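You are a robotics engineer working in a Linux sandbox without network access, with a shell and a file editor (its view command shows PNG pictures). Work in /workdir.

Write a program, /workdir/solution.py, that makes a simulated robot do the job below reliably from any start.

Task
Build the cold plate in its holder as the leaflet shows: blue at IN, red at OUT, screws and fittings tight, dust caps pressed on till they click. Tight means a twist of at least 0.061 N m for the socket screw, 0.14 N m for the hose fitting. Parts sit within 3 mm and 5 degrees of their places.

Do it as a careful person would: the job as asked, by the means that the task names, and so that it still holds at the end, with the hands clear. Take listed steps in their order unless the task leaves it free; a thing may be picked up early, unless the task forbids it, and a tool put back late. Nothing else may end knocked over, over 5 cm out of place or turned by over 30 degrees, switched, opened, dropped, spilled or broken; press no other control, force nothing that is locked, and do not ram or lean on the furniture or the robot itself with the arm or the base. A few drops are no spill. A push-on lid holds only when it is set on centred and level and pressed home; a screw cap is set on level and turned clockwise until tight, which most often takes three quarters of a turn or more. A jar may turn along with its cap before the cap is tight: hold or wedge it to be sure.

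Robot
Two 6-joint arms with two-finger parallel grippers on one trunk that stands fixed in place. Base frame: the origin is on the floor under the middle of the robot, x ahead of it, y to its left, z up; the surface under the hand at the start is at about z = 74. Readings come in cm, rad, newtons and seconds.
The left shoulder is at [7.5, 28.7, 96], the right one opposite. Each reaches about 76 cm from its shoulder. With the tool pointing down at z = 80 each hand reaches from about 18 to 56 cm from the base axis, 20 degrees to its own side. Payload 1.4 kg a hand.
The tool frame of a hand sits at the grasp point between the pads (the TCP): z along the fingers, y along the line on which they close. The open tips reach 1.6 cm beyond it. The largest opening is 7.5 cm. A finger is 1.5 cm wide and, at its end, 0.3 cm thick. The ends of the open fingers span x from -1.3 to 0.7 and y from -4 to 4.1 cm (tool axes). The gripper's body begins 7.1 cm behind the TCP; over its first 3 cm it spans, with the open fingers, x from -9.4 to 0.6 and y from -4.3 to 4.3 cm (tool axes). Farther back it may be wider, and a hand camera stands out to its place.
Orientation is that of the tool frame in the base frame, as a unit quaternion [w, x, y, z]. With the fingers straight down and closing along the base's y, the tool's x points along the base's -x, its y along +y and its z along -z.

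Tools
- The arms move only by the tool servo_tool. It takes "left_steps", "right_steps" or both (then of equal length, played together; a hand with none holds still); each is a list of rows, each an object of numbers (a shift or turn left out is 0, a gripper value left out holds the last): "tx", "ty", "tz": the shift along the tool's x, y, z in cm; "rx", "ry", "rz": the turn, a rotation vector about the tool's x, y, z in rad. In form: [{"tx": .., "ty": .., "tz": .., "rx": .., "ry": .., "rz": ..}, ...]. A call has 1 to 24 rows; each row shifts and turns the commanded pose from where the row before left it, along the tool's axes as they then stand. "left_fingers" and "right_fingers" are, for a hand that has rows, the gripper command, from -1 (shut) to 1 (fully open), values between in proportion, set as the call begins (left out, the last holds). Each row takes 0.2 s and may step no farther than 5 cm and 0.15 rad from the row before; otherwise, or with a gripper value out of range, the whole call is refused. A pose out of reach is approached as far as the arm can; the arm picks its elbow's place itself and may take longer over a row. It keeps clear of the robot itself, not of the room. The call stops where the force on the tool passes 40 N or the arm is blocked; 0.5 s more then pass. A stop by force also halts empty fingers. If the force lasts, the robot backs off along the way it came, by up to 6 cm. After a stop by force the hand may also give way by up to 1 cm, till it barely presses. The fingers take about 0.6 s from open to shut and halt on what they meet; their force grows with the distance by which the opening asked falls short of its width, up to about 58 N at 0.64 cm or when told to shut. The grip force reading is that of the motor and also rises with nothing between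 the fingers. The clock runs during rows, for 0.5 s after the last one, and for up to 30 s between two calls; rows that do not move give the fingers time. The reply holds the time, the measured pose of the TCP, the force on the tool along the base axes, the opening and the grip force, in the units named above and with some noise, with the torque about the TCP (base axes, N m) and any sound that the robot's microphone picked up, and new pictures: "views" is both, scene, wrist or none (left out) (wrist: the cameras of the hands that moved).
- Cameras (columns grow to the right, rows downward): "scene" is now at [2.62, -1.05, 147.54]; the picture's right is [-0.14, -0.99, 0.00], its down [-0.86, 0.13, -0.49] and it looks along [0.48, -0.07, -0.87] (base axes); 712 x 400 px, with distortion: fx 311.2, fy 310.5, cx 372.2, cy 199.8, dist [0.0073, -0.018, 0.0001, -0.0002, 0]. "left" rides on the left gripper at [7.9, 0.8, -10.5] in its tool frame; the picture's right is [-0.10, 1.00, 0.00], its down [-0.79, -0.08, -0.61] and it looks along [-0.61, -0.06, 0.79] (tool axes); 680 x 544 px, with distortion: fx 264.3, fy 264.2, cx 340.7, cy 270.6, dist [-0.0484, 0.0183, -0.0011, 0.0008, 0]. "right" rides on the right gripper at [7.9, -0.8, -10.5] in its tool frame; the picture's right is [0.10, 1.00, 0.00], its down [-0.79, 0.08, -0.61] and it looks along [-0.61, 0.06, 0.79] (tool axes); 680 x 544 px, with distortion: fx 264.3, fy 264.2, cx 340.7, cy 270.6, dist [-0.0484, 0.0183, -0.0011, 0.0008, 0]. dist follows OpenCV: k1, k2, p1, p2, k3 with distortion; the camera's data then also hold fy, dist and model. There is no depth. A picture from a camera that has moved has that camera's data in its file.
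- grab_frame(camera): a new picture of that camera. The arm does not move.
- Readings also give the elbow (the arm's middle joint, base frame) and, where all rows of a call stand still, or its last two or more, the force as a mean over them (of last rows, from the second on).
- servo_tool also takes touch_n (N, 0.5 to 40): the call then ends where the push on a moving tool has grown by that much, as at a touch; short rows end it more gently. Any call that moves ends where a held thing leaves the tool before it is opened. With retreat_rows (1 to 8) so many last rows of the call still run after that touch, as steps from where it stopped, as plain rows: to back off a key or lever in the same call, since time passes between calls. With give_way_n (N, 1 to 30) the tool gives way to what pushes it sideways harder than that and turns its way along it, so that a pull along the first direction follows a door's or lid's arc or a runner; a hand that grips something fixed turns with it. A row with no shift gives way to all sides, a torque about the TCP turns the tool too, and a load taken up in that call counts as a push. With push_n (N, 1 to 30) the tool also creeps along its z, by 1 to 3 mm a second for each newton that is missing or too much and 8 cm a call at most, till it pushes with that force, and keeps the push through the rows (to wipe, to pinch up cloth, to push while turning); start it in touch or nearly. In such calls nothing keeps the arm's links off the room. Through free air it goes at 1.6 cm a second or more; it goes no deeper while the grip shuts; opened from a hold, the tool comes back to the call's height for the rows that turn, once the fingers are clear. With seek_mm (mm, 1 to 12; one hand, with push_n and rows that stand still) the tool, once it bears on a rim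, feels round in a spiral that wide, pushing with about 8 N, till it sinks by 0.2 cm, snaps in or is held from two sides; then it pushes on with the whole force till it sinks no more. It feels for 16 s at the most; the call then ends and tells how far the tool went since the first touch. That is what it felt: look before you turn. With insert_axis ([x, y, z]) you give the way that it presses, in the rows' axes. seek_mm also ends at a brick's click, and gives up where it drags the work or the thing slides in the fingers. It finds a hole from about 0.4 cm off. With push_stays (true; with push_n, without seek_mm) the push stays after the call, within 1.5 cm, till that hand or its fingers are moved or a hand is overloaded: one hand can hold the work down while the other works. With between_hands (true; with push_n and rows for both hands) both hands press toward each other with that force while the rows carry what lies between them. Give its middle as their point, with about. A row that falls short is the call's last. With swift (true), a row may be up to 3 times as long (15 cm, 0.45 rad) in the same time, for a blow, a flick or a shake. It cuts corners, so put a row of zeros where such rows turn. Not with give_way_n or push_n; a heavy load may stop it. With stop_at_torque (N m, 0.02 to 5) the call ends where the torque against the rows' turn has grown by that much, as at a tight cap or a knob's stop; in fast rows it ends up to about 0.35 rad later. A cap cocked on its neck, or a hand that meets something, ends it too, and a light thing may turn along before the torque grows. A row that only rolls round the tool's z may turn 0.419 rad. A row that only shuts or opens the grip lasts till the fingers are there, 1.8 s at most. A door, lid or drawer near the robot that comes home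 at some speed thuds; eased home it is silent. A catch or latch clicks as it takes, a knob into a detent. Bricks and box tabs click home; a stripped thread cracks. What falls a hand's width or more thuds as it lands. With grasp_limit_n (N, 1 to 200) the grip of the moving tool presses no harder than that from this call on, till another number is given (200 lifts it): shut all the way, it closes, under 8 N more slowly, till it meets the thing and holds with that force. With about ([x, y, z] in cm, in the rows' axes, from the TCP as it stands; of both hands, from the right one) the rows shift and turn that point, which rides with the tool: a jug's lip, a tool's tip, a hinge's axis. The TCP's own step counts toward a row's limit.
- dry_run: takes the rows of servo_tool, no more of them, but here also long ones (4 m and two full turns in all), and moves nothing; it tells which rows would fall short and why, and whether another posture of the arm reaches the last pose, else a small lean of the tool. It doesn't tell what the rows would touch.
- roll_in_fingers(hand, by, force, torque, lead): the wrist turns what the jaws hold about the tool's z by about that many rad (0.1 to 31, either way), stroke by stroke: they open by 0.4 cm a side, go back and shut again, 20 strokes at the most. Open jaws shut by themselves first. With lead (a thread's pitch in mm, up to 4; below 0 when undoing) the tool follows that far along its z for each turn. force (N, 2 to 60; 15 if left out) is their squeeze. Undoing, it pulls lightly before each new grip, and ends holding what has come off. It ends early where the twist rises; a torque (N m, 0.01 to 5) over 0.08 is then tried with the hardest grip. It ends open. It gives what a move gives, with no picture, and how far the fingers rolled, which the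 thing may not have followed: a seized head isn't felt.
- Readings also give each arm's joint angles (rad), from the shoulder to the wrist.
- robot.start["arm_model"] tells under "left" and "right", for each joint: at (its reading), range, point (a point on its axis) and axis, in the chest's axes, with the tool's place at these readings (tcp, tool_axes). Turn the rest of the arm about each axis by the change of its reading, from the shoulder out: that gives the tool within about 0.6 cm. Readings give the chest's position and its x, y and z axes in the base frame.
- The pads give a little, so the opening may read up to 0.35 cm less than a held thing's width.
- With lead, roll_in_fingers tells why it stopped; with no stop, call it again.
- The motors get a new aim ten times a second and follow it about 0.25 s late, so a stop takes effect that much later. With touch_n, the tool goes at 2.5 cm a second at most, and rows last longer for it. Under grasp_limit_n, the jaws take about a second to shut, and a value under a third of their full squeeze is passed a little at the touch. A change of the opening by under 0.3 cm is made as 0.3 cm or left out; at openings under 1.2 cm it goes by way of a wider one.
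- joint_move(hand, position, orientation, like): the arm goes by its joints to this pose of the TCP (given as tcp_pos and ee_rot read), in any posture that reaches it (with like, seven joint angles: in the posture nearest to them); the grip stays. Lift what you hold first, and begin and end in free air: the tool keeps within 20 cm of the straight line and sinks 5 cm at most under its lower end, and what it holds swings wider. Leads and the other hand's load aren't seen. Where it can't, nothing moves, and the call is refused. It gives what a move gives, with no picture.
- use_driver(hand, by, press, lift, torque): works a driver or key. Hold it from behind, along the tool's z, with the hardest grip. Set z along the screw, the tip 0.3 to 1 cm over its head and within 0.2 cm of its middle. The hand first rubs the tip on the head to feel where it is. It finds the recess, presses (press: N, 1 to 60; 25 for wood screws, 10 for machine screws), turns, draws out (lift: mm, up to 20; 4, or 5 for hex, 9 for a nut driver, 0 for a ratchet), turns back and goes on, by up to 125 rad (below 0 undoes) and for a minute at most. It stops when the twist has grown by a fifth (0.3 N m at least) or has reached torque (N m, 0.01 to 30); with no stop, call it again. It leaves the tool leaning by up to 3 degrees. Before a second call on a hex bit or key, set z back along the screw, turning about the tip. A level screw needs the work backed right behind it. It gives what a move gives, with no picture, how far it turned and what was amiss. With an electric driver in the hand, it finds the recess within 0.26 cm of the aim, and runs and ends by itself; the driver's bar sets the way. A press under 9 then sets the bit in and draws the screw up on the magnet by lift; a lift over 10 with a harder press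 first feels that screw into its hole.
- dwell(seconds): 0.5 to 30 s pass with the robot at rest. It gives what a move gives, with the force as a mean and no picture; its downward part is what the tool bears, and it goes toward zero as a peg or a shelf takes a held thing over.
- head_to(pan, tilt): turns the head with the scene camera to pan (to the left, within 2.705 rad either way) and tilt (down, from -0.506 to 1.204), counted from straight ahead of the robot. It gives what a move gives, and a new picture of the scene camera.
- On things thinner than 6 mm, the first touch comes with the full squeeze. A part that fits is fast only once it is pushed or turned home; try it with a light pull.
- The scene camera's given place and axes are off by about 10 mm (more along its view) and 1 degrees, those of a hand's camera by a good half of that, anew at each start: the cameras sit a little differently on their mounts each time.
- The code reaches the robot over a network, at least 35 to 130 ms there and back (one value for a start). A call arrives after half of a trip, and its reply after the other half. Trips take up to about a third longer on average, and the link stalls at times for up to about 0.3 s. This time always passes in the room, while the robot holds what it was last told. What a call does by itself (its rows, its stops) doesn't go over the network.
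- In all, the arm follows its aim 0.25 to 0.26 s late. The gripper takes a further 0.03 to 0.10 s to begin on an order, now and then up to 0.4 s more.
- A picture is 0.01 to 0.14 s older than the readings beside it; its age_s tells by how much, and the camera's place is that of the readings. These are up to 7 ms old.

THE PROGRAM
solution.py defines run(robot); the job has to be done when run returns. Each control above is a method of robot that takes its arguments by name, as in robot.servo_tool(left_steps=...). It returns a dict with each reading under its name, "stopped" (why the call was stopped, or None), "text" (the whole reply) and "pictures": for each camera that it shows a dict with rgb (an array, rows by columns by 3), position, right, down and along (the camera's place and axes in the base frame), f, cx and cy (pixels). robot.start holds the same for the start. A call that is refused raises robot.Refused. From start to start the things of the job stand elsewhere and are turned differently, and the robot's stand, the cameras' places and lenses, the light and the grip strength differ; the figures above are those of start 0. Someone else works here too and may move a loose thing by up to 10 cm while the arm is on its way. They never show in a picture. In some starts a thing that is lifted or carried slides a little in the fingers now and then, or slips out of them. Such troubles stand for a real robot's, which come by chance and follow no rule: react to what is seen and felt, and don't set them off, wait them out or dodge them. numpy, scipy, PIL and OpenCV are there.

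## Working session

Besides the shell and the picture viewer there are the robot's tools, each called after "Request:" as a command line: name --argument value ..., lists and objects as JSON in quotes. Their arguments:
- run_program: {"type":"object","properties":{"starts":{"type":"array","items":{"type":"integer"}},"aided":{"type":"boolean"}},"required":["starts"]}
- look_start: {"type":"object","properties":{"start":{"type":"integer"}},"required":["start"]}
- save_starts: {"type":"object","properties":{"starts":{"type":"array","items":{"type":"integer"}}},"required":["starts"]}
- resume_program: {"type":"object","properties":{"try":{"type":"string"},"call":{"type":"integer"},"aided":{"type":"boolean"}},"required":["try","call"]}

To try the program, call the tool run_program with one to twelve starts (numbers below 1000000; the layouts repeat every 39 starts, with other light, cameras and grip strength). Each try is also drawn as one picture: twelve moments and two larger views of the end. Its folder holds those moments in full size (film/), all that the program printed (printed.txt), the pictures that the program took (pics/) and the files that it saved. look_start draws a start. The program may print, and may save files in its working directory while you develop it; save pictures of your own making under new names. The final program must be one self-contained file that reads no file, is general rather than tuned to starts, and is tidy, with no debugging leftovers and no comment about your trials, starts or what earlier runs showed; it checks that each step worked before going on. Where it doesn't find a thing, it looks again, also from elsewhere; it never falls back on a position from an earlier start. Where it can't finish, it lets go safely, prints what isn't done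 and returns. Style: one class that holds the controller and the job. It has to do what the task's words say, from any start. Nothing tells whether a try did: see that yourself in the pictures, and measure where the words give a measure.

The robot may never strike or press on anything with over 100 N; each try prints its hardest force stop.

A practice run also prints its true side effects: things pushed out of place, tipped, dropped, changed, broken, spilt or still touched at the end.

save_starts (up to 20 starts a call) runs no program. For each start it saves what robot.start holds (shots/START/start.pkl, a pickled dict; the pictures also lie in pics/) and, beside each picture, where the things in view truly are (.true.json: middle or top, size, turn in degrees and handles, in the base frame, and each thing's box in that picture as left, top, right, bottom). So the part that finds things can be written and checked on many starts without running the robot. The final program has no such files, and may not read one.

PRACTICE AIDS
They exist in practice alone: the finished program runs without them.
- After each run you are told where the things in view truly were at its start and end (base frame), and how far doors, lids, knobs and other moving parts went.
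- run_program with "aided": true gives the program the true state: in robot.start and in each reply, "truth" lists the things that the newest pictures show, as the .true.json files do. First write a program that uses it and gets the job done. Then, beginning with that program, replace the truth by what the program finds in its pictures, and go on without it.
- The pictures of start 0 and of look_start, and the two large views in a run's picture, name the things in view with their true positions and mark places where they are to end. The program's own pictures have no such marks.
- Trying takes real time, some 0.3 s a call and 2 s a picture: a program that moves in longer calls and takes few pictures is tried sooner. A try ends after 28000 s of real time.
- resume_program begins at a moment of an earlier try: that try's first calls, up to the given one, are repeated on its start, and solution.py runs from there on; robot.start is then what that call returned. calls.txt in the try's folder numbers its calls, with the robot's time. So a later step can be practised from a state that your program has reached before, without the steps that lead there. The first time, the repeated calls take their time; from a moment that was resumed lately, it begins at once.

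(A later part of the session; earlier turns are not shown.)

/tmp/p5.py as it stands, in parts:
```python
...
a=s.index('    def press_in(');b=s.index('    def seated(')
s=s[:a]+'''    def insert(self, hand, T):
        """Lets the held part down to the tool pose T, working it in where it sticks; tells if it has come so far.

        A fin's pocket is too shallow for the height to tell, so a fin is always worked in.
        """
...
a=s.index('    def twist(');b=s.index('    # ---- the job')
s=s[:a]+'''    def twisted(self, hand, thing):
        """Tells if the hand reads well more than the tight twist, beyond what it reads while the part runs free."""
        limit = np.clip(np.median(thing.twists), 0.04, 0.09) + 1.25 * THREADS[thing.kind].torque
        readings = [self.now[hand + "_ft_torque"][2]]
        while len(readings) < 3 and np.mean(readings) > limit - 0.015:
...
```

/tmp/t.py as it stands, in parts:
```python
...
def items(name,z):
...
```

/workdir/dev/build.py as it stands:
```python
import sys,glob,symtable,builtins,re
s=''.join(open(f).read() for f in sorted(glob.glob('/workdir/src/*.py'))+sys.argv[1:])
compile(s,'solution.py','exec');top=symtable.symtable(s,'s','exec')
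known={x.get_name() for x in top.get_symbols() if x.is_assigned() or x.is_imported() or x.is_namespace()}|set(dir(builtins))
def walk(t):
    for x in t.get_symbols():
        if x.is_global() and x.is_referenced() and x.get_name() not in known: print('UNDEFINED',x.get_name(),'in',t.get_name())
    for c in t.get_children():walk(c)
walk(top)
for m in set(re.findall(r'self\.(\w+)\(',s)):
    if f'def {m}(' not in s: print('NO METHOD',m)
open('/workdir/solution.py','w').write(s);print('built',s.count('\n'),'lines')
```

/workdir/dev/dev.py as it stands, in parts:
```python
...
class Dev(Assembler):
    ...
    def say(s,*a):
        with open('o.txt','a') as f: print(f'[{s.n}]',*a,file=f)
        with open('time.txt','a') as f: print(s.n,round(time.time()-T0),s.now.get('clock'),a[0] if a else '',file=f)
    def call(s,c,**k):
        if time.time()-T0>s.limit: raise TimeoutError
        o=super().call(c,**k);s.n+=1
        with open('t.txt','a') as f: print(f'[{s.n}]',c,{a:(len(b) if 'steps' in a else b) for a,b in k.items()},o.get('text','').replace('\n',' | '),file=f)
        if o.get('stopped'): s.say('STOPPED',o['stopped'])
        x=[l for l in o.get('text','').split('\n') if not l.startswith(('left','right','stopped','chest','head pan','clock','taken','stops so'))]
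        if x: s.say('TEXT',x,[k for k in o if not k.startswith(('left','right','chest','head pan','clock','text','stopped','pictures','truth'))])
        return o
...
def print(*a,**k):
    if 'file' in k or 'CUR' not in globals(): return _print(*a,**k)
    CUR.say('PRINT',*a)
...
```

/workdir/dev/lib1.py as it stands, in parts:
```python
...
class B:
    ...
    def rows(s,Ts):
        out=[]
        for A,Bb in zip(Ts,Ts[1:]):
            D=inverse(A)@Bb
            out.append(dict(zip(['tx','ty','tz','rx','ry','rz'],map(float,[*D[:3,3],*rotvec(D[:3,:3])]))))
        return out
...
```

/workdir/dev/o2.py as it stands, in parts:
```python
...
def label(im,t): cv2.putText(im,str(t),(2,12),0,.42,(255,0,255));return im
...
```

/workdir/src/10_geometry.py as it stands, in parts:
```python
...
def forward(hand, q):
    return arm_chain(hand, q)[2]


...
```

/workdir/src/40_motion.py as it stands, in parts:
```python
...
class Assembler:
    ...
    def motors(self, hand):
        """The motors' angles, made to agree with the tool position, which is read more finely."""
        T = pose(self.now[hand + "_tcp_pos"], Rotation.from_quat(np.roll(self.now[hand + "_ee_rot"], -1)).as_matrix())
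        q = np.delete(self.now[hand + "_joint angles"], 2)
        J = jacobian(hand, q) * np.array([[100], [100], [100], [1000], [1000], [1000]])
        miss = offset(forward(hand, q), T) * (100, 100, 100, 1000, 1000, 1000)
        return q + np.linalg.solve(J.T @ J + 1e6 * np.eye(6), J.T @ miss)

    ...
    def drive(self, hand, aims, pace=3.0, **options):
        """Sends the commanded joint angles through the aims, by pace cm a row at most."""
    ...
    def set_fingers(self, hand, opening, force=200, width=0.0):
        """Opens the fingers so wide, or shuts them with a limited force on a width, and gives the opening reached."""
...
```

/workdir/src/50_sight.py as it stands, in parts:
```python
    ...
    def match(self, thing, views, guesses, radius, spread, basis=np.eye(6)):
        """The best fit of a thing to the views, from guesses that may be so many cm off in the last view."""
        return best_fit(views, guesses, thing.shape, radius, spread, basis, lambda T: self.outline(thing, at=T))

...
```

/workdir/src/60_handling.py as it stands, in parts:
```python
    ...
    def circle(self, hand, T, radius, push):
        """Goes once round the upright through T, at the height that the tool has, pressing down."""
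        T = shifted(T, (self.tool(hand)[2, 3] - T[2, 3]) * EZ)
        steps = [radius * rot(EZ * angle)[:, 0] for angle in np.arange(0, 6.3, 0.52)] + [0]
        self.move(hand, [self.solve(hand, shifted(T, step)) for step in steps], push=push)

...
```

Request:
run_program --starts '[80,81,86,103,106,131]' --aided true

```text
start 80: the program ran to its end; ended at 873 s after 627 calls; force stops 0; side effects: cp fins0 is still touched; picture: runs/046_start80/film.png
truly, at the start (base frame, cm): copper base plate middle [42.0, 26.3, 74.9], turned 132.0 degrees; skived fin insert middle [31.1, 7.6, 74.6], turned 50.0 degrees; skived fin insert middle [45.7, -19.4, 74.6], turned -176.0 degrees; fibre gasket middle [31.5, 26.0, 75.8], turned -90.0 degrees; manifold block middle [31.0, 42.3, 74.8], turned 34.0 degrees; socket screw middle [34.1, 0.0, 74.3], turned 169.0 degrees; socket screw middle [25.6, 9.3, 74.3], turned 48.0 degrees; socket screw middle [27.5, 1.8, 74.3], turned -169.0 degrees; socket screw middle [41.4, -17.5, 74.3], turned -174.0 degrees; hose fitting middle [38.5, -7.6, 76.3], turned -90.0 degrees; dust cap middle [61.4, 10.2, 74.7], turned 97.0 degrees; hose fitting middle [42.3, -9.4, 75.1], turned 132.0 degrees; dust cap middle [50.2, -9.7, 74.7], turned -48.0 degrees; hex driver middle [40.1, -24.1, 80.9], turned -90.0 degrees; cold plate leaflet middle [64.3, 35.9, 87.3], turned -84.0 degrees
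truly, at the end (base frame, cm): copper base plate middle [43.5, 8.0, 75.7], turned 90.0 degrees; skived fin insert middle [43.3, 6.1, 76.3], turned 90.0 degrees; skived fin insert middle [45.7, -19.4, 74.6], turned -176.0 degrees; fibre gasket middle [31.5, 26.0, 75.8], turned -90.0 degrees; manifold block middle [31.0, 42.3, 74.8], turned 34.0 degrees; socket screw middle [34.1, 0.0, 74.3], turned 169.0 degrees; socket screw middle [25.6, 9.3, 74.3], turned 48.0 degrees; socket screw middle [27.5, 1.8, 74.3], turned -169.0 degrees; socket screw middle [41.4, -17.5, 74.3], turned -174.0 degrees; hose fitting middle [38.5, -7.6, 76.3], turned -90.0 degrees; dust cap middle [61.4, 10.2, 74.7], turned 97.0 degrees; hose fitting middle [42.3, -9.4, 75.1], turned 132.0 degrees; dust cap middle [50.2, -9.7, 74.7], turned -48.0 degrees; hex driver middle [40.1, -24.1, 80.9], turned -90.0 degrees; fansink leaflet middle [65.6, -15.0, 87.3], turned 90.0 degrees; cold plate leaflet middle [64.3, 35.9, 87.3], turned -84.0 degrees

start 81: the program ran to its end; ended at 857 s after 561 calls; force stops 0; side effects: cp fins1 is still touched; picture: runs/046_start81/film.png
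truly, at the start (base frame, cm): copper base plate middle [38.7, 14.1, 74.9], turned -55.0 degrees; skived fin insert middle [28.0, 6.3, 74.6], turned 164.0 degrees; skived fin insert middle [42.4, -15.9, 74.6], turned 111.0 degrees; fibre gasket middle [26.5, 16.0, 75.8], turned -90.0 degrees; manifold block middle [29.0, 31.5, 74.8], turned 53.0 degrees; socket screw middle [21.3, -4.8, 74.3], turned -173.0 degrees; socket screw middle [29.7, -28.6, 74.3], turned 148.0 degrees; socket screw middle [28.3, -21.7, 74.3], turned -95.0 degrees; socket screw middle [26.1, -27.1, 74.6], turned -75.0 degrees; hose fitting middle [26.5, -2.7, 75.1], turned 154.0 degrees; dust cap middle [49.5, 3.8, 74.7], turned 71.0 degrees; hose fitting middle [45.7, -23.9, 75.1], turned -72.0 degrees; dust cap middle [38.3, -25.7, 75.0], turned -106.0 degrees; hex driver middle [35.1, -34.1, 80.9], turned -90.0 degrees; cold plate leaflet middle [58.6, 28.9, 87.3], turned -98.0 degrees; fansink leaflet middle [60.6, -25.0, 87.3], turned 90.0 degrees
truly, at the end (base frame, cm): copper base plate middle [38.5, -2.0, 75.7], turned -90.0 degrees; skived fin insert middle [38.4, -4.1, 75.9], turned 90.0 degrees; skived fin insert middle [38.4, 0.1, 76.5], turned 90.0 degrees; fibre gasket middle [26.5, 16.0, 75.8], turned -90.0 degrees; manifold block middle [29.0, 31.5, 74.8], turned 53.0 degrees; socket screw middle [21.3, -4.8, 74.3], turned -173.0 degrees; socket screw middle [29.7, -28.6, 74.3], turned 148.0 degrees; socket screw middle [28.3, -21.7, 74.3], turned -95.0 degrees; socket screw middle [26.1, -27.1, 74.6], turned -75.0 degrees; hose fitting middle [26.5, -2.7, 75.1], turned 154.0 degrees; dust cap middle [49.5, 3.8, 74.7], turned 71.0 degrees; hose fitting middle [45.7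, -23.9, 75.1], turned -72.0 degrees; dust cap middle [38.3, -25.7, 75.0], turned -106.0 degrees; hex driver middle [35.1, -34.1, 80.9], turned -90.0 degrees; cold plate leaflet middle [58.6, 28.9, 87.3], turned -98.0 degrees; fansink leaflet middle [60.6, -25.0, 87.3], turned 90.0 degrees

start 86: the program ran to its end; ended at 832 s after 644 calls; force stops 0; side effects: cp fins1 is still touched; picture: runs/046_start86/film.png
truly, at the start (base frame, cm): copper base plate middle [50.7, 30.4, 74.9], turned -98.0 degrees; skived fin insert middle [40.9, 43.5, 74.6], turned -27.0 degrees; skived fin insert middle [47.0, 16.9, 74.6], turned 69.0 degrees; fibre gasket middle [41.5, 26.0, 75.8], turned -90.0 degrees; manifold block middle [52.4, 47.2, 74.8], turned -88.0 degrees; socket screw middle [48.3, -8.0, 75.7], turned 18.0 degrees; socket screw middle [40.3, 12.6, 74.3], turned -170.0 degrees; socket screw middle [40.5, -11.5, 75.7], turned -90.0 degrees; socket screw middle [45.2, -22.8, 74.3], turned -157.0 degrees; hose fitting middle [41.4, 5.9, 75.1], turned -20.0 degrees; dust cap middle [61.5, 4.9, 74.7], turned -122.0 degrees; hose fitting middle [55.7, -13.1, 75.1], turned 156.0 degrees; dust cap middle [54.0, -7.3, 74.7], turned 116.0 degrees; hex driver middle [50.1, -24.1, 80.9], turned -90.0 degrees; cold plate leaflet middle [72.3, 30.8, 87.3], turned -86.0 degrees
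truly, at the end (base frame, cm): copper base plate middle [53.5, 8.0, 75.7], turned 90.0 degrees; skived fin insert middle [53.5, 5.8, 76.0], turned -90.0 degrees; skived fin insert middle [53.9, 10.0, 76.2], turned 91.0 degrees; fibre gasket middle [41.5, 26.0, 75.8], turned -90.0 degrees; manifold block middle [52.4, 47.2, 74.8], turned -88.0 degrees; socket screw middle [48.3, -8.0, 75.7], turned 18.0 degrees; socket screw middle [40.3, 12.6, 74.3], turned -170.0 degrees; hose fitting middle [41.4, 5.9, 75.1], turned -20.0 degrees; dust cap middle [61.5, 4.9, 74.7], turned -122.0 degrees; hose fitting middle [55.7, -13.1, 75.1], turned 156.0 degrees; dust cap middle [54.0, -7.3, 74.7], turned 116.0 degrees; hex driver middle [50.1, -24.1, 80.9], turned -90.0 degrees; cold plate leaflet middle [72.3, 30.8, 87.3], turned -86.0 degrees; fansink leaflet middle [75.6, -15.0, 87.3], turned 90.0 degrees

start 103: the program ran to its end; ended at 858 s after 676 calls; force stops 0; side effects: cp fins1 is still touched; picture: runs/046_start103/film.png
truly, at the start (base frame, cm): copper base plate middle [57.7, 15.3, 74.9], turned -137.0 degrees; skived fin insert middle [44.5, 31.1, 74.6], turned 90.0 degrees; skived fin insert middle [39.3, 2.2, 74.6], turned 87.0 degrees; fibre gasket middle [41.5, 16.0, 75.8], turned -90.0 degrees; manifold block middle [59.3, 29.1, 74.8], turned -96.0 degrees; socket screw middle [35.1, -23.0, 74.3], turned -123.0 degrees; socket screw middle [45.6, -11.6, 74.3], turned 143.0 degrees; socket screw middle [38.6, -31.2, 74.3], turned 54.0 degrees; socket screw middle [46.9, -34.0, 74.3], turned 117.0 degrees; hose fitting middle [51.9, -17.6, 75.1], turned 62.0 degrees; dust cap middle [62.0, -18.5, 74.7], turned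 -58.0 degrees; hose fitting middle [56.0, -29.7, 75.1], turned 43.0 degrees; dust cap middle [60.7, -12.9, 75.0], turned -103.0 degrees; hex driver middle [50.1, -34.1, 80.9], turned -90.0 degrees
truly, at the end (base frame, cm): copper base plate middle [53.5, -2.0, 75.7], turned 90.0 degrees; skived fin insert middle [53.5, -4.2, 75.9], turned 90.0 degrees; skived fin insert middle [53.6, 0.3, 76.6], turned 90.0 degrees; fibre gasket middle [41.5, 16.0, 75.8], turned -90.0 degrees; manifold block middle [59.3, 29.1, 74.8], turned -96.0 degrees; socket screw middle [35.1, -23.0, 74.3], turned -123.0 degrees; socket screw middle [45.6, -11.6, 74.3], turned 143.0 degrees; socket screw middle [38.6, -31.2, 74.3], turned 54.0 degrees; hose fitting middle [51.9, -17.6, 75.1], turned 62.0 degrees; dust cap middle [62.0, -18.5, 74.7], turned -58.0 degrees; dust cap middle [60.7, -12.9, 75.0], turned -103.0 degrees; cold plate leaflet middle [82.0, 21.9, 87.3], turned -93.0 degrees; fansink leaflet middle [75.6, -25.0, 87.3], turned 90.0 degrees; hex driver middle [50.1, -34.1, 80.9], turned -90.0 degrees

start 106: the program ran to its end; ended at 963 s after 693 calls; force stops 0; side effects: cp fins1 is still touched; picture: runs/046_start106/film.png
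truly, at the start (base frame, cm): copper base plate middle [52.7, 25.5, 74.9], turned -89.0 degrees; skived fin insert middle [46.3, 31.9, 74.6], turned -102.0 degrees; skived fin insert middle [41.9, 5.2, 74.6], turned -114.0 degrees; fibre gasket middle [41.5, 21.0, 75.8], turned -90.0 degrees; manifold block middle [62.6, 25.7, 74.8], turned -77.0 degrees; socket screw middle [36.0, -4.2, 74.3], turned -105.0 degrees; socket screw middle [43.2, -11.3, 74.3], turned 55.0 degrees; socket screw middle [43.1, -13.9, 74.3], turned -146.0 degrees; socket screw middle [35.7, -20.7, 74.3], turned -159.0 degrees; hose fitting middle [52.3, -12.2, 75.1], turned 32.0 degrees; dust cap middle [61.6, -11.1, 74.7], turned -145.0 degrees; hose fitting middle [55.9, -18.0, 75.1], turned 38.0 degrees; dust cap middle [44.2, -27.8, 74.7], turned -87.0 degrees; hex driver middle [50.1, -29.1, 80.9], turned -90.0 degrees
truly, at the end (base frame, cm): copper base plate middle [53.5, 3.0, 75.7], turned -90.0 degrees; skived fin insert middle [42.1, 32.0, 75.3], turned -101.0 degrees; skived fin insert middle [52.8, 0.6, 76.3], turned -90.0 degrees; fibre gasket middle [41.4, 22.3, 75.8], turned -88.0 degrees; manifold block middle [62.6, 25.7, 74.8], turned -77.0 degrees; hose fitting middle [52.3, -12.2, 75.1], turned 32.0 degrees; dust cap middle [61.6, -11.1, 74.7], turned -145.0 degrees; hose fitting middle [55.9, -18.0, 75.1], turned 38.0 degrees; fansink leaflet middle [75.6, -20.0, 87.3], turned 90.0 degrees; cold plate leaflet middle [78.6, 26.7, 87.3], turned -89.0 degrees

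start 131: the program ran to its end; ended at 847 s after 643 calls; force stops 0; side effects: cp fins1 is still touched; picture: runs/046_start131/film.png
truly, at the start (base frame, cm): copper base plate middle [42.7, 6.4, 74.9], turned 152.0 degrees; skived fin insert middle [32.5, -10.1, 74.6], turned -139.0 degrees; skived fin insert middle [34.0, -35.6, 74.6], turned 60.0 degrees; fibre gasket middle [31.5, 11.0, 75.8], turned -90.0 degrees; manifold block middle [41.7, 23.5, 74.8], turned -107.0 degrees; socket screw middle [34.9, -20.3, 74.3], turned 174.0 degrees; socket screw middle [28.3, -16.8, 74.3], turned 170.0 degrees; socket screw middle [42.4, -33.0, 74.3], turned 75.0 degrees; socket screw middle [25.8, -22.9, 74.3], turned -133.0 degrees; hose fitting middle [36.8, -18.4, 75.0], turned -29.0 degrees; dust cap middle [50.6, -20.0, 74.7], turned 97.0 degrees; hose fitting middle [45.8, -22.5, 75.1], turned -110.0 degrees; dust cap middle [47.9, -27.3, 74.7], turned 171.0 degrees; hex driver middle [40.1, -39.1, 80.9], turned -90.0 degrees; fansink leaflet middle [65.6, -30.0, 87.3], turned 90.0 degrees
truly, at the end (base frame, cm): copper base plate middle [43.5, -7.0, 75.7], turned 90.0 degrees; skived fin insert middle [43.5, -9.1, 76.0], turned -90.0 degrees; skived fin insert middle [43.6, -4.8, 76.6], turned 90.0 degrees; fibre gasket middle [31.5, 11.0, 75.8], turned -90.0 degrees; manifold block middle [41.7, 23.5, 74.8], turned -107.0 degrees; socket screw middle [34.9, -20.3, 74.3], turned 174.0 degrees; socket screw middle [28.3, -16.8, 74.3], turned 170.0 degrees; socket screw middle [42.4, -33.0, 74.3], turned 75.0 degrees; socket screw middle [25.8, -22.9, 74.3], turned -133.0 degrees; hose fitting middle [36.8, -18.4, 75.0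], turned -29.0 degrees; dust cap middle [50.6, -20.0, 74.7], turned 97.0 degrees; hose fitting middle [45.8, -22.5, 75.1], turned -110.0 degrees; dust cap middle [47.9, -27.3, 74.7], turned 171.0 degrees; fansink leaflet middle [65.6, -30.0, 87.3], turned 90.0 degrees; hex driver middle [40.1, -39.1, 80.9], turned -90.0 degrees; cold plate leaflet middle [71.1, 18.3, 87.3], turned -91.0 degrees
```

```bash
cd /workdir && cat > dev/rs.py <<'E'
import re,glob,sys,collections
D=collections.defaultdict(list)
for d in sorted(glob.glob(f'runs/{sys.argv[1]}_*')):
    for l in open(d+'/o.txt'):
        m=re.match(r'\[(\d+)\] RESULT (\S+) (\d+)s lean(\d+) (.*) TRUE.* t(\d+) z\[([\d.]+), ([\d.]+)\]',l)
        if m:
            o=[float(x) for x in m[5].split()];ok=float(m[8])<76.85 and int(m[6])<2 and float(m[7])<75.55
            D[m[2]].append((d.split('start')[1],ok,o,m[6],m[7][-1],m[8][-1],int(m[3])))
for k,v in D.items():
    print(k,sum(x[1] for x in v),'/',len(v),'%.0fs'%(sum(x[6] for x in v)/len(v)))
    if k in sys.argv[2:]: print('   ',' | '.join(f"{x[0]}{'*' if x[1] else ' '}{x[2][0]},{x[2][1]},{x[2][2]} y{x[2][5]} t{x[3]} {x[4]}{x[5]}" for x in v))
E
python dev/rs.py 046 P S L; grep -h -A0 -E "STOPPED|TEXT|SEEK" runs/046_start{80,131}/o.txt | cut -c1-330 | head -12
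```

```text
P 24 / 51 21s
    103 1.0,-0.6,3.1 y-0.2 t0 69 | 103 1.8,-1.9,3.2 y-0.2 t1 69 | 103*-0.4,-0.1,1.9 y-0.0 t0 58 | 103*-0.0,-0.3,1.6 y0.1 t1 58 | 103*-0.2,-0.2,2.0 y0.0 t0 58 | 103 0.8,-0.3,2.8 y-0.0 t0 69 | 103 0.1,0.5,4.5 y-0.1 t0 81 | 103*0.0,0.5,2.0 y0.1 t0 58 | 103 1.9,-0.5,5.6 y0.2 t1 82 | 103*0.1,-0.1,1.4 y0.1 t0 58 | 106 1.2,-1.7,3.5 y-0.1 t1 70 | 106 0.3,0.2,2.4 y0.0 t0 59 | 106*0.4,0.3,1.4 y0.1 t0 48 | 106 0.9,1.0,3.4 y-0.1 t1 69 | 106 1.6,1.8,3.9 y0.0 t0 69 | 106 1.4,0.3,3.7 y-0.1 t1 69 | 131*0.4,-0.3,1.8 y-0.1 t1 48 | 131 2.6,3.9,9.3 y0.2 t2 16 | 131 0.0,0.2,1.9 y0.2 t2 49 | 131*-0.1,0.3,2.3 y-0.1 t1 58 | 131*-0.1,0.0,1.8 y0.1 t1 48 | 131*0.0,-0.3,1.7 y-0.1 t1 48 | 131*-0.3,0.2,1.7 y0.0 t0 58 | 131 -0.2,0.7,1.2 y0.0 t3 38 | 131 -0.5,-0.2,1.1 y-0.0 t3 38 | 80 -4.1,2.3,3.5 y-0.0 t1 69 | 80 1.9,-0.6,3.5 y0.0 t1 60 | 80 -1.4,1.5,3.4 y-0.1 t0 69 | 80*-0.1,0.0,1.6 y-0.2 t1 48 | 80 -1.3,-2.0,3.0 y-0.1 t0 69 | 80 0.1,0.2,1.1 y0.5 t2 37 | 80 1.5,0.3,3.1 y-0.0 t1 60 | 80*-0.1,-0.4,1.4 y-0.2 t1 48 | 80*-0.3,0.0,1.8 y0.4 t1 48 | 81 0.1,-0.2,2.7 y-0.1 t2 48 | 81 1.5,1.5,3.8 y0.0 t1 60 | 81 0.4,0.1,3.6 y-0.2 t1 69 | 81 -2.1,-2.5,3.4 y-0.1 t1 69 | 81*0.0,-0.1,2.4 y0.0 t1 48 | 81*0.1,-0.0,2.3 y0.0 t1 58 | 81*0.1,-0.5,2.6 y0.2 t1 48 | 81*0.4,0.1,1.2 y-0.0 t1 48 | 86*0.6,-0.6,2.1 y-0.3 t0 58 | 86*0.1,-0.4,1.6 y0.0 t1 58 | 86 1.4,-1.1,4.6 y-0.1 t1 71 | 86*0.3,-0.5,2.4 y0.0 t0 58 | 86*0.1,-0.1,1.8 y-0.2 t0 58 | 86*0.3,0.0,1.6 y-0.1 t0 58 | 86 1.2,0.1,2.9 y0.1 t1 69 | 86*0.2,-0.2,1.9 y-0.1 t1 58 | 86 1.4,0.1,2.8 y0.1 t1 69
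A0 9 / 20 14s
A1 8 / 15 17s
B0 9 / 14 15s
B1 2 / 13 16s
L 3 / 12 12s
    103 2.7,-0.8,5.4 y0.2 t1 71 | 103*0.0,0.7,1.8 y0.2 t1 58 | 106 0.6,-2.4,3.2 y-0.0 t1 69 | 106 0.3,0.7,3.8 y0.2 t0 69 | 131 -0.1,0.6,2.2 y0.1 t3 49 | 131*-0.2,-0.0,1.5 y0.0 t1 48 | 80 0.9,1.8,2.4 y-0.0 t1 59 | 81*-0.7,0.3,2.0 y0.3 t1 48 | 81 1.1,1.2,4.0 y-0.2 t1 60 | 86 0.6,0.5,2.3 y0.3 t1 59 | 86 2.0,-1.0,3.2 y-0.2 t0 69 | 86 2.2,-0.7,6.7 y-0.1 t2 93
S 3 / 11 29s
    103 9.8,-7.9,4.3 y-2.4 t10 44 | 103*0.5,-0.1,0.3 y1.4 t1 37 | 106 7.9,-6.8,3.3 y2.4 t10 33 | 106 8.4,0.6,2.8 y-2.2 t9 41 | 131 0.4,1.0,1.4 y-0.8 t5 39 | 131*0.1,-0.0,-0.3 y0.1 t1 37 | 80 0.6,4.9,1.2 y-0.6 t8 30 | 81 -0.5,0.2,1.1 y0.2 t2 37 | 81 1.5,1.3,3.5 y-0.6 t1 50 | 86*0.4,-0.1,0.6 y-0.3 t1 37 | 86 4.4,-3.4,2.1 y-0.8 t4 51
[491] TEXT ['the right tool went since the first touch: [0.0, -0.04, -0.18]'] ['the right tool went since the first touch']
[491] SEEK ht_elbow: [24.11, -17.02, 112.9] | right joints allow a turn about the tool's z of: [2.967, -1.222] | the right tool went since the first touch: [0.0, -0.04, -0.18] | chest position: [-0.01, -0.01, 96.01] | chest axes: [[1.0, 0.0, 0.0002], [0.0, 1.0, 0.0], [-0.0002, 0.0, 1.0]] | head pan, tilt: [0.051, 0.948]
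--
[259] TEXT ['the right tool went since the first touch: [0.02, -0.01, -0.08]'] ['the right tool went since the first touch']
[259] SEEK ht_elbow: [24.8, -19.8, 114.01] | right joints allow a turn about the tool's z of: [3.316, -0.873] | the right tool went since the first touch: [0.02, -0.01, -0.08] | chest position: [-0.02, -0.02, 95.99] | chest axes: [[1.0, 0.0, 0.0002], [0.0, 1.0, 0.0], [-0.0002, 0.0, 1.0]] | head pan, tilt: [0.052, 0.949]
--
[422] TEXT ['the right tool went since the first touch: [-0.01, -0.03, -0.19]'] ['the right tool went since the first touch']
[422] SEEK elbow: [26.11, -19.91, 112.71] | right joints allow a turn about the tool's z of: [1.571, -1.047] | the right tool went since the first touch: [-0.01, -0.03, -0.19] | chest position: [-0.01, -0.02, 95.99] | chest axes: [[1.0, 0.0, 0.0001], [0.0, 1.0, 0.0], [-0.0001, 0.0, 1.0]] | head pan, tilt: [0.052, 0.949]
```

```bash
cd /workdir; python -c "import matplotlib" ; cat > /tmp/t6.py <<'E'
exec(open('/workdir/dev/o2.py').read())
W,H=1500,110;rows=[]
for run,hh in (('046_start86',1),('046_start131',0)):
    A=np.loadtxt(f'/workdir/runs/{run}/x.txt');A=A[A[:,1]==hh]
    ex=(A[:,2:8]-A[:,8:14]-A[:,14:20])*1000
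    for j in range(6):
        im=np.full((H,W,3),255,np.uint8);cv2.line(im,(0,H//2),(W,H//2),(200,200,200));cv2.line(im,(0,0),(W,0),(0,0,0))
        for n,e,mn in zip(A[:,0],ex[:,j],A[:,22]): cv2.circle(im,(int(n*2.3),int(H/2-e)),2,(0,0,255) if mn<.45 else (255,0,0),-1)
        rows.append(label(im,f'{run} j{j} (+-55 mrad)'))
cv2.imwrite('/tmp/a.png',np.vstack(rows))
E
python /tmp/t6.py
```

```text
Traceback (most recent call last):
  File "<string>", line 1, in <module>
    import matplotlib
ModuleNotFoundError: No module named 'matplotlib'
```

View /tmp/a.png

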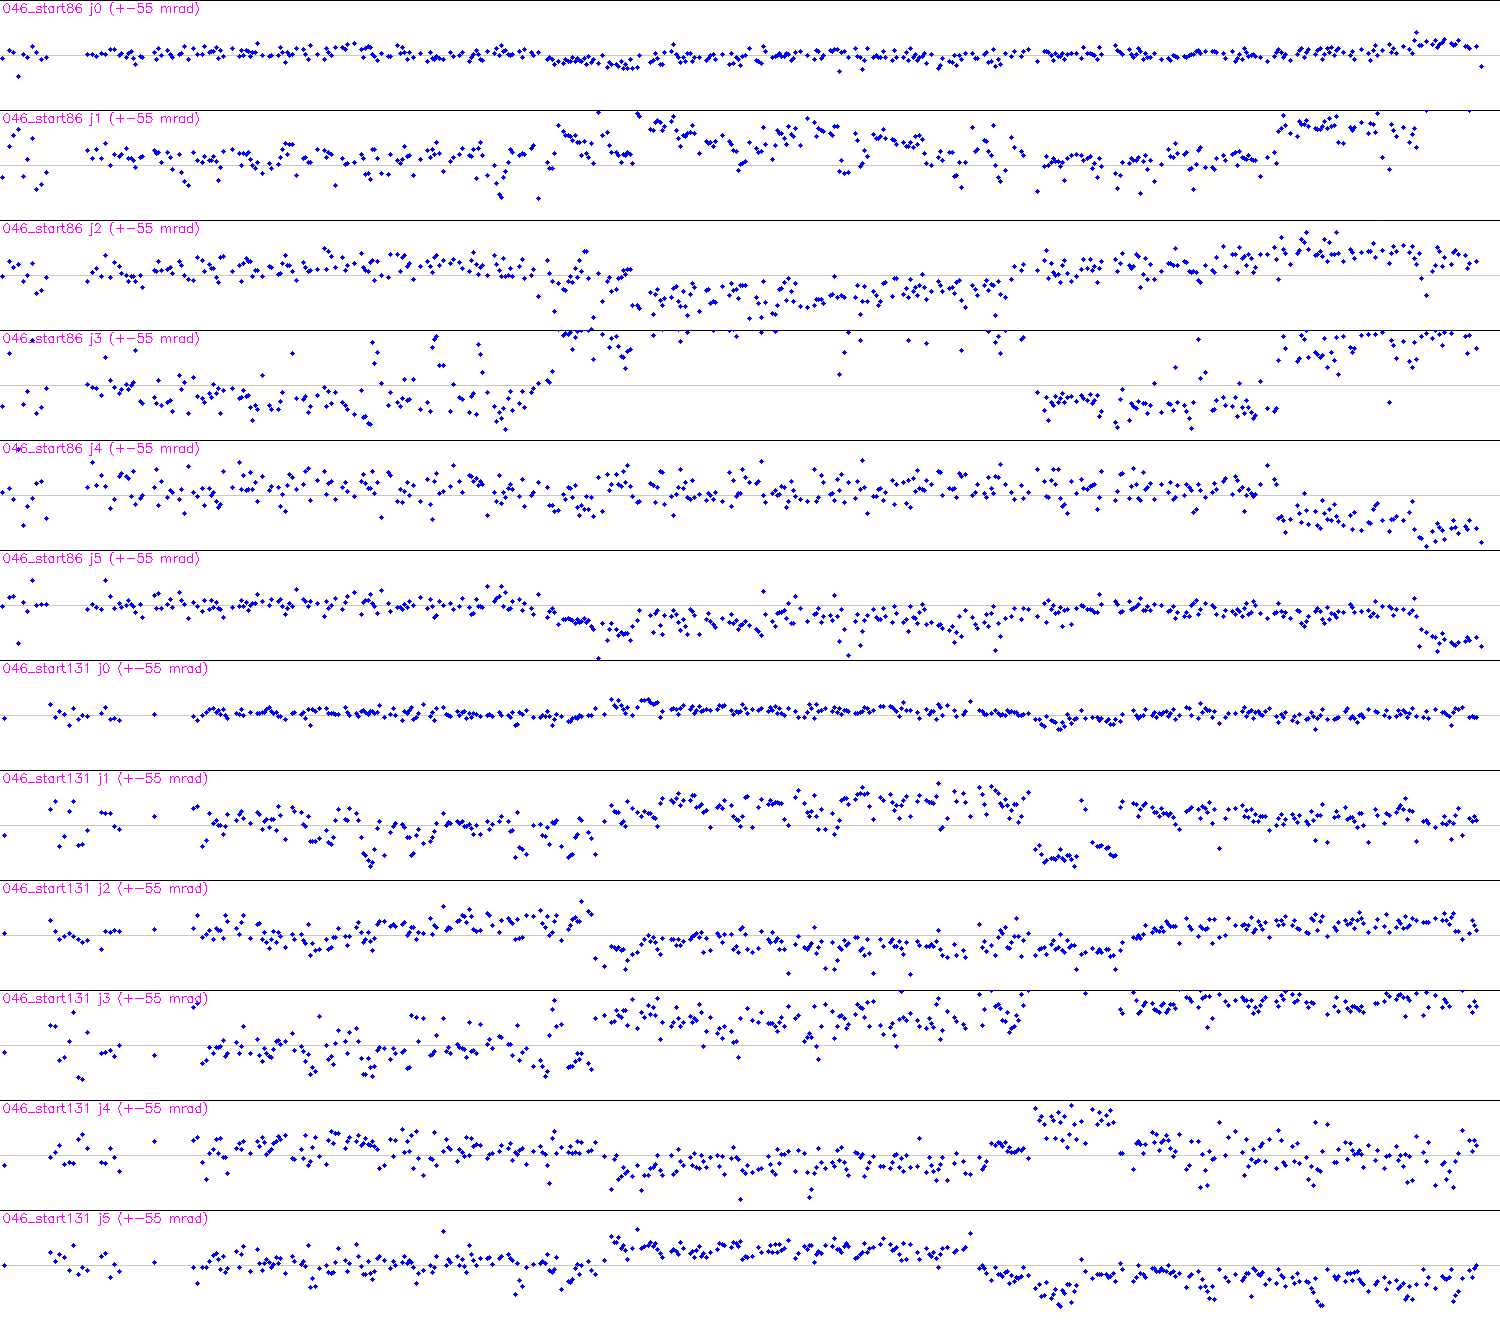

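```bash
cd /workdir; cat > dev/e21.py <<'E'

def main(s):
    h='left';a=s.arms[h];s.park_=None
    q0=np.array([.45,.95,.9,1.1,1.9,1.0]);pre=q0-.03
    def probe(name):
        s.drive(h,[pre,q0]);s.say(name,(a.aim-s.motors(h))*1000)
    def fix():
        T=forward(h,q0);r=s.call('joint_move',hand=h,position=T[:3,3].tolist(),orientation=np.roll(Rotation.from_matrix(T[:3,:3]).as_quat(),1).tolist())
        a.aim=q0;s.say('  jm',r['clock'],(q0-s.motors(h))*1000);probe('  after jm')
    probe('start');probe('again')
    s.say(s.robot.dry_run(left_steps=[dict(tx=0)])['text'][:300]);s.say(s.robot.dry_run(left_steps=[dict(tx=-20)])['text'][:500])
    for j,vals in ((2,(.45,.40,.36,.32,.25,.1)),(3,(1.4,1.45,1.5,1.6,1.7)),(5,(1.92,2.0,2.1,2.2)),(4,(2.96,3.05,3.12))):
        for v in vals:
            q=q0.copy();q[j]=v
            s.drive(h,[q]);m=s.motors(h)[j];probe(f'j{j}={v} got {m:.3f}')
        s.say('clock',s.now['clock']);fix()
    for k in range(6):
        s.set_fingers(h,0,30);s.set_fingers(h,2)
    probe('fingers')
    for k in range(4):
        s.drive(h,[q0+(.3,.1,.2,-.3,-1.1,-2.4)]);s.drive(h,[q0])
    probe('strokes')
    for k in range(20): s.drive(h,[q0+np.random.randn(6)*.004 for _ in range(3)])
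    probe('small')
E
python dev/build.py dev/dev.py dev/e21.py >/dev/null
```

```text
(no output)
```

Request:
run_program --starts '[106]' --aided true

```text
start 106: the program ran to its end; ended at 154 s after 91 calls; force stops 0; side effects: none; picture: runs/047_start106/film.png
truly, at the start (base frame, cm): copper base plate middle [52.7, 25.5, 74.9], turned -89.0 degrees; skived fin insert middle [46.3, 31.9, 74.6], turned -102.0 degrees; skived fin insert middle [41.9, 5.2, 74.6], turned -114.0 degrees; fibre gasket middle [41.5, 21.0, 75.8], turned -90.0 degrees; manifold block middle [62.6, 25.7, 74.8], turned -77.0 degrees; socket screw middle [36.0, -4.2, 74.3], turned -105.0 degrees; socket screw middle [43.2, -11.3, 74.3], turned 55.0 degrees; socket screw middle [43.1, -13.9, 74.3], turned -146.0 degrees; socket screw middle [35.7, -20.7, 74.3], turned -159.0 degrees; hose fitting middle [52.3, -12.2, 75.1], turned 32.0 degrees; dust cap middle [61.6, -11.1, 74.7], turned -145.0 degrees; hose fitting middle [55.9, -18.0, 75.1], turned 38.0 degrees; dust cap middle [44.2, -27.8, 74.7], turned -87.0 degrees; hex driver middle [50.1, -29.1, 80.9], turned -90.0 degrees
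truly, at the end (base frame, cm): copper base plate middle [52.7, 25.5, 74.9], turned -89.0 degrees; skived fin insert middle [46.3, 31.9, 74.6], turned -102.0 degrees; skived fin insert middle [41.9, 5.2, 74.6], turned -114.0 degrees; fibre gasket middle [41.5, 21.0, 75.8], turned -90.0 degrees; manifold block middle [62.6, 25.7, 74.8], turned -77.0 degrees; socket screw middle [36.0, -4.2, 74.3], turned -105.0 degrees; socket screw middle [43.2, -11.3, 74.3], turned 55.0 degrees; socket screw middle [43.1, -13.9, 74.3], turned -146.0 degrees; socket screw middle [35.7, -20.7, 74.3], turned -159.0 degrees; hose fitting middle [52.3, -12.2, 75.1], turned 32.0 degrees; dust cap middle [61.6, -11.1, 74.7], turned -145.0 degrees; hose fitting middle [55.9, -18.0, 75.1], turned 38.0 degrees; dust cap middle [44.2, -27.8, 74.7], turned -87.0 degrees; hex driver middle [50.1, -29.1, 80.9], turned -90.0 degrees
```

```bash
cd /workdir && cut -c1-420 runs/047_start106/o.txt
```

```text
[1] start [ 5.33 14.78  8.49 -0.62  6.39  9.14]
[2] again [ 6.53 13.6  10.05  4.81  5.36  3.04]
[2] every row is in reach
[2] left hand would fall short: row 1 (row 1: the arm can't take that pose from this posture; short by 15.0 cm and 0.0 rad; no clear posture reaches the last pose from here)
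[4] j2=0.45 got 0.495 [  3.8  -12.43  10.36   2.29   6.36   3.89]
[6] j2=0.4 got 0.470 [ 4.59 -3.06 19.39  0.26  4.76 -0.29]
[8] j2=0.36 got 0.305 [  5.25 -17.04  12.21  -4.31   5.04   3.15]
[10] j2=0.32 got 0.311 [  7.48 -22.42  21.76  -8.48  11.5    7.06]
[12] j2=0.25 got 0.244 [ 4.65 -4.56 11.76 -3.16  7.6   5.57]
[14] j2=0.1 got 0.216 [  5.58 -14.5   33.26 -10.32   7.6    3.47]
[14] clock 33.9
[15]   jm 34.7 [  4.79 -14.14  19.36 -10.25   8.13   3.18]
[16]   after jm [ 6.85 -0.43  5.39 -1.81  8.36  5.6 ]
[18] j3=1.4 got 1.403 [4.17 1.96 0.77 3.37 4.44 5.72]
[20] j3=1.45 got 1.448 [ 5.22  4.03 10.61  0.31  8.01  6.72]
[22] j3=1.5 got 1.459 [ 8.36  5.03 11.73  1.97  9.87  2.34]
[24] j3=1.6 got 1.464 [  7.72  17.77 -28.96  70.01   8.31   3.47]
[26] j3=1.7 got 1.466 [  7.95  40.11 -48.35 169.85   8.05   8.53]
[26] clock 52.2
[27]   jm 53.0 [  3.64  15.01 -16.01   9.4    8.39   6.32]
[28]   after jm [ 7.46 15.89  6.74  2.92  9.27  5.37]
[30] j5=1.92 got 1.911 [ 2.42  7.48 12.13  0.37  2.88 -1.06]
[32] j5=2.0 got 1.997 [ 7.32  4.01 15.87  2.42  9.59  2.27]
[34] j5=2.1 got 2.047 [ 7.05  4.02 25.74 -7.11  8.19 51.24]
[36] j5=2.2 got 2.051 [  8.81   0.97 -11.08  14.48   8.63 149.68]
[36] clock 73.0
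[37]   jm 73.8 [ 4.56  2.4  -9.54  3.49  8.21  3.19]
[38]   after jm [5.28 4.94 5.82 6.25 4.84 3.81]
[40] j4=2.96 got 2.946 [ 3.03  9.45 12.87 -4.82  4.78  3.7 ]
[42] j4=3.05 got 3.034 [ 6.21 14.28 -1.73  7.99  6.6   4.41]
[44] j4=3.12 got 3.093 [ 5.35 14.98  6.51  7.95  4.65  6.56]
[44] clock 90.4
[45]   jm 91.4 [ 5.32 14.52 -6.66  8.75  5.04  6.81]
[46]   after jm [ 6.26 11.75  5.8   3.7   5.25  3.67]
[59] fingers [9.02 6.85 9.82 2.57 7.53 8.73]
[68] strokes [-219.79   73.72 -219.36 -370.76  650.15 1414.23]
[89] small [-216.56   90.28 -226.68 -370.57  658.57 1410.53]
```

```bash
cd /workdir; cat > dev/jl.py <<'E'
import re,sys
run,a,b,h=sys.argv[1],int(sys.argv[2]),int(sys.argv[3]),sys.argv[4]
for l in open(f'runs/{run}/t.txt'):
    n=int(l[1:l.index(']')])
    if a<=n<=b:
        g=lambda k:re.search(k+r': (\[[^\]]*\])',l);m=re.search(h+r"_steps': (\d+)",l)
        if m and (len(sys.argv)<6 or int(m[1])>=int(sys.argv[5])):print(n,m[1],re.search(r'clock: ([\d.]+)',l)[1],g(h+'_tcp_pos')[1],g(h+'_joint angles')[1].replace(' 0.0,',''),g(h+'_wrist_force')[1],re.search(h+r'_grip_width: ([\d.]+)',l)[1])
E
python dev/jl.py 045_start106 843 899 left 4; grep -m1 STOPPED runs/045_start106/o.txt
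```

```text
843 5 1451.6 [51.53, 6.71, 83.33] [0.483, 0.974, 0.962, 0.969, 1.447, -0.627] [-3.8, 2.6, -2.1] 1.7
844 17 1456.0 [50.83, -3.34, 83.44] [0.757, 1.162, 0.651, 1.105, 2.215, 1.307] [1.6, -1.6, 1.0] 2.02
846 5 1457.7 [50.24, -3.22, 79.64] [0.764, 1.197, 0.731, 1.023, 2.217, 1.312] [1.9, -3.2, 4.8] 2.02
847 5 1459.3 [50.27, -3.24, 79.63] [0.766, 1.197, 0.735, 1.018, 2.225, 1.312] [2.1, -3.5, 5.2] 1.98
848 5 1460.8 [50.3, -3.24, 79.6] [0.763, 1.196, 0.735, 1.018, 2.213, 1.309] [-0.5, -0.6, 6.1] 1.98
849 5 1462.4 [50.33, -3.25, 79.62] [0.761, 1.199, 0.728, 1.019, 2.208, 1.306] [2.0, -3.0, 7.0] 1.98
850 5 1464.0 [50.36, -3.3, 79.61] [0.764, 1.199, 0.73, 1.016, 2.217, 1.306] [-0.9, 0.5, 4.7] 1.98
851 5 1465.5 [50.4, -3.38, 79.64] [0.761, 1.203, 0.723, 1.019, 2.206, 1.309] [-0.6, -0.4, 3.9] 1.98
852 5 1467.1 [50.46, -3.26, 79.57] [0.763, 1.204, 0.721, 1.019, 2.218, 1.307] [-3.0, 3.0, 4.6] 1.98
853 5 1468.7 [50.53, -3.23, 79.59] [0.764, 1.201, 0.73, 1.011, 2.231, 1.306] [1.1, -2.6, 7.4] 1.98
854 5 1470.2 [50.44, -3.32, 79.59] [0.759, 1.203, 0.721, 1.019, 2.204, 1.311] [-1.0, 1.0, 5.0] 1.98
855 5 1471.8 [50.51, -3.22, 79.55] [0.763, 1.204, 0.724, 1.016, 2.224, 1.306] [-2.9, 1.1, 7.9] 1.98
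857 20 1477.9 [52.87, -3.22, 81.0] [0.492, 1.216, 0.66, 1.018, 0.888, -1.429] [-6.3, 2.8, 5.1] 0.7
859 20 1483.8 [52.03, -4.2, 79.8] [0.752, 1.206, 0.719, 0.941, 2.206, 1.314] [2.1, 0.0, 2.1] 1.89
860 5 1485.3 [50.52, -3.46, 79.54] [0.761, 1.211, 0.705, 1.023, 2.21, 1.306] [-1.7, 0.6, 5.7] 1.89
861 5 1486.9 [50.4, -3.43, 79.57] [0.766, 1.211, 0.705, 1.028, 2.22, 1.307] [1.5, -3.6, 7.0] 1.89
862 5 1488.4 [50.39, -3.46, 79.6] [0.763, 1.206, 0.714, 1.023, 2.21, 1.306] [2.0, -4.3, 6.7] 1.89
863 5 1490.0 [50.39, -3.48, 79.61] [0.759, 1.206, 0.71, 1.025, 2.197, 1.307] [1.0, -0.7, 4.6] 1.89
864 5 1491.6 [50.63, -3.75, 79.63] [0.761, 1.206, 0.712, 1.009, 2.201, 1.307] [0.0, 0.1, 3.8] 1.92
865 5 1493.2 [50.63, -3.55, 79.66] [0.759, 1.206, 0.712, 1.014, 2.204, 1.306] [2.1, -3.2, 4.6] 1.89
867 19 1499.1 [53.06, -3.27, 81.14] [0.496, 1.223, 0.639, 1.028, 0.902, -1.438] [-4.6, 3.3, 3.5] 0.7
869 20 1504.7 [51.44, -3.65, 79.72] [0.756, 1.199, 0.733, 0.965, 2.218, 1.306] [-2.2, 3.0, 1.8] 1.98
870 4 1506.0 [50.83, -3.59, 79.65] [0.761, 1.206, 0.717, 1.0, 2.217, 1.312] [-0.3, 1.2, 2.6] 1.98
871 5 1507.6 [50.34, -3.37, 79.61] [0.766, 1.203, 0.723, 1.021, 2.22, 1.307] [3.3, -3.3, 4.5] 1.98
872 5 1509.2 [50.34, -3.33, 79.58] [0.763, 1.21, 0.707, 1.033, 2.21, 1.304] [-4.3, 4.7, 4.0] 1.98
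873 5 1510.7 [50.42, -3.47, 79.62] [0.761, 1.211, 0.703, 1.03, 2.204, 1.307] [-1.2, 1.4, 3.7] 1.98
874 5 1512.3 [50.46, -3.3, 79.63] [0.763, 1.201, 0.728, 1.014, 2.22, 1.306] [-3.5, 2.8, 4.0] 1.98
875 4 1513.8 [50.37, -3.49, 79.64] [0.761, 1.204, 0.716, 1.023, 2.201, 1.304] [-0.6, -0.4, 5.8] 1.98
876 5 1515.3 [50.63, -3.59, 79.67] [0.759, 1.204, 0.717, 1.009, 2.203, 1.307] [-0.5, 0.8, 3.1] 1.98
878 19 1521.1 [53.15, -3.18, 81.11] [0.494, 1.232, 0.621, 1.04, 0.901, -1.44] [-5.2, 2.3, 4.4] 0.67
880 20 1526.9 [51.47, -3.71, 79.73] [0.756, 1.194, 0.745, 0.951, 2.218, 1.307] [-4.1, 6.2, 1.8] 1.98
881 4 1528.3 [51.08, -3.61, 79.62] [0.761, 1.208, 0.719, 0.988, 2.229, 1.307] [3.8, -4.3, 5.1] 1.98
882 5 1529.8 [50.43, -3.49, 79.62] [0.764, 1.204, 0.719, 1.018, 2.211, 1.311] [1.5, -3.7, 5.2] 1.98
883 5 1531.4 [50.29, -3.48, 79.63] [0.764, 1.208, 0.712, 1.028, 2.208, 1.311] [0.6, -2.1, 6.2] 1.98
884 5 1532.9 [50.28, -3.32, 79.62] [0.764, 1.203, 0.721, 1.025, 2.218, 1.304] [1.2, -1.7, 6.8] 1.98
885 5 1534.5 [50.25, -3.23, 79.57] [0.763, 1.197, 0.733, 1.018, 2.21, 1.302] [-2.6, 2.0, 7.2] 1.95
886 4 1535.9 [50.26, -3.3, 79.61] [0.759, 1.206, 0.71, 1.035, 2.197, 1.309] [-0.2, -0.6, 5.6] 1.98
887 5 1537.4 [50.38, -3.39, 79.6] [0.761, 1.208, 0.71, 1.028, 2.208, 1.309] [-1.1, 0.7, 3.5] 1.98
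888 5 1539.0 [50.62, -3.46, 79.64] [0.761, 1.204, 0.719, 1.009, 2.211, 1.302] [2.5, -4.3, 5.7] 1.98
889 4 1540.3 [50.66, -3.51, 79.62] [0.763, 1.211, 0.709, 1.016, 2.218, 1.309] [1.7, -4.0, 7.0] 1.98
891 20 1546.3 [53.18, -3.25, 81.23] [0.492, 1.227, 0.63, 1.03, 0.894, -1.435] [-5.9, 2.8, 4.4] 0.7
893 20 1552.0 [51.83, -3.87, 79.74] [0.752, 1.21, 0.714, 0.96, 2.215, 1.316] [-3.6, 6.5, 0.8] 1.89
894 4 1553.4 [50.75, -3.61, 79.62] [0.761, 1.208, 0.714, 1.005, 2.21, 1.304] [-3.2, 2.6, 3.3] 1.92
896 19 1559.2 [53.1, -3.45, 81.24] [0.496, 1.243, 0.597, 1.054, 0.894, -1.447] [-5.7, 1.1, 3.5] 0.7
898 20 1565.2 [51.25, -3.63, 79.96] [0.764, 1.035, 1.08, 0.661, 2.243, 1.309] [-3.5, 4.0, 2.5] 1.89
899 4 1566.5 [50.88, -3.61, 79.77] [0.77, 1.051, 1.051, 0.702, 2.243, 1.307] [-3.7, 3.9, 5.1] 1.92
[730] STOPPED stopped in row 2 (left hand): the held thing left the tool; the commanded pose is now the measured one
```

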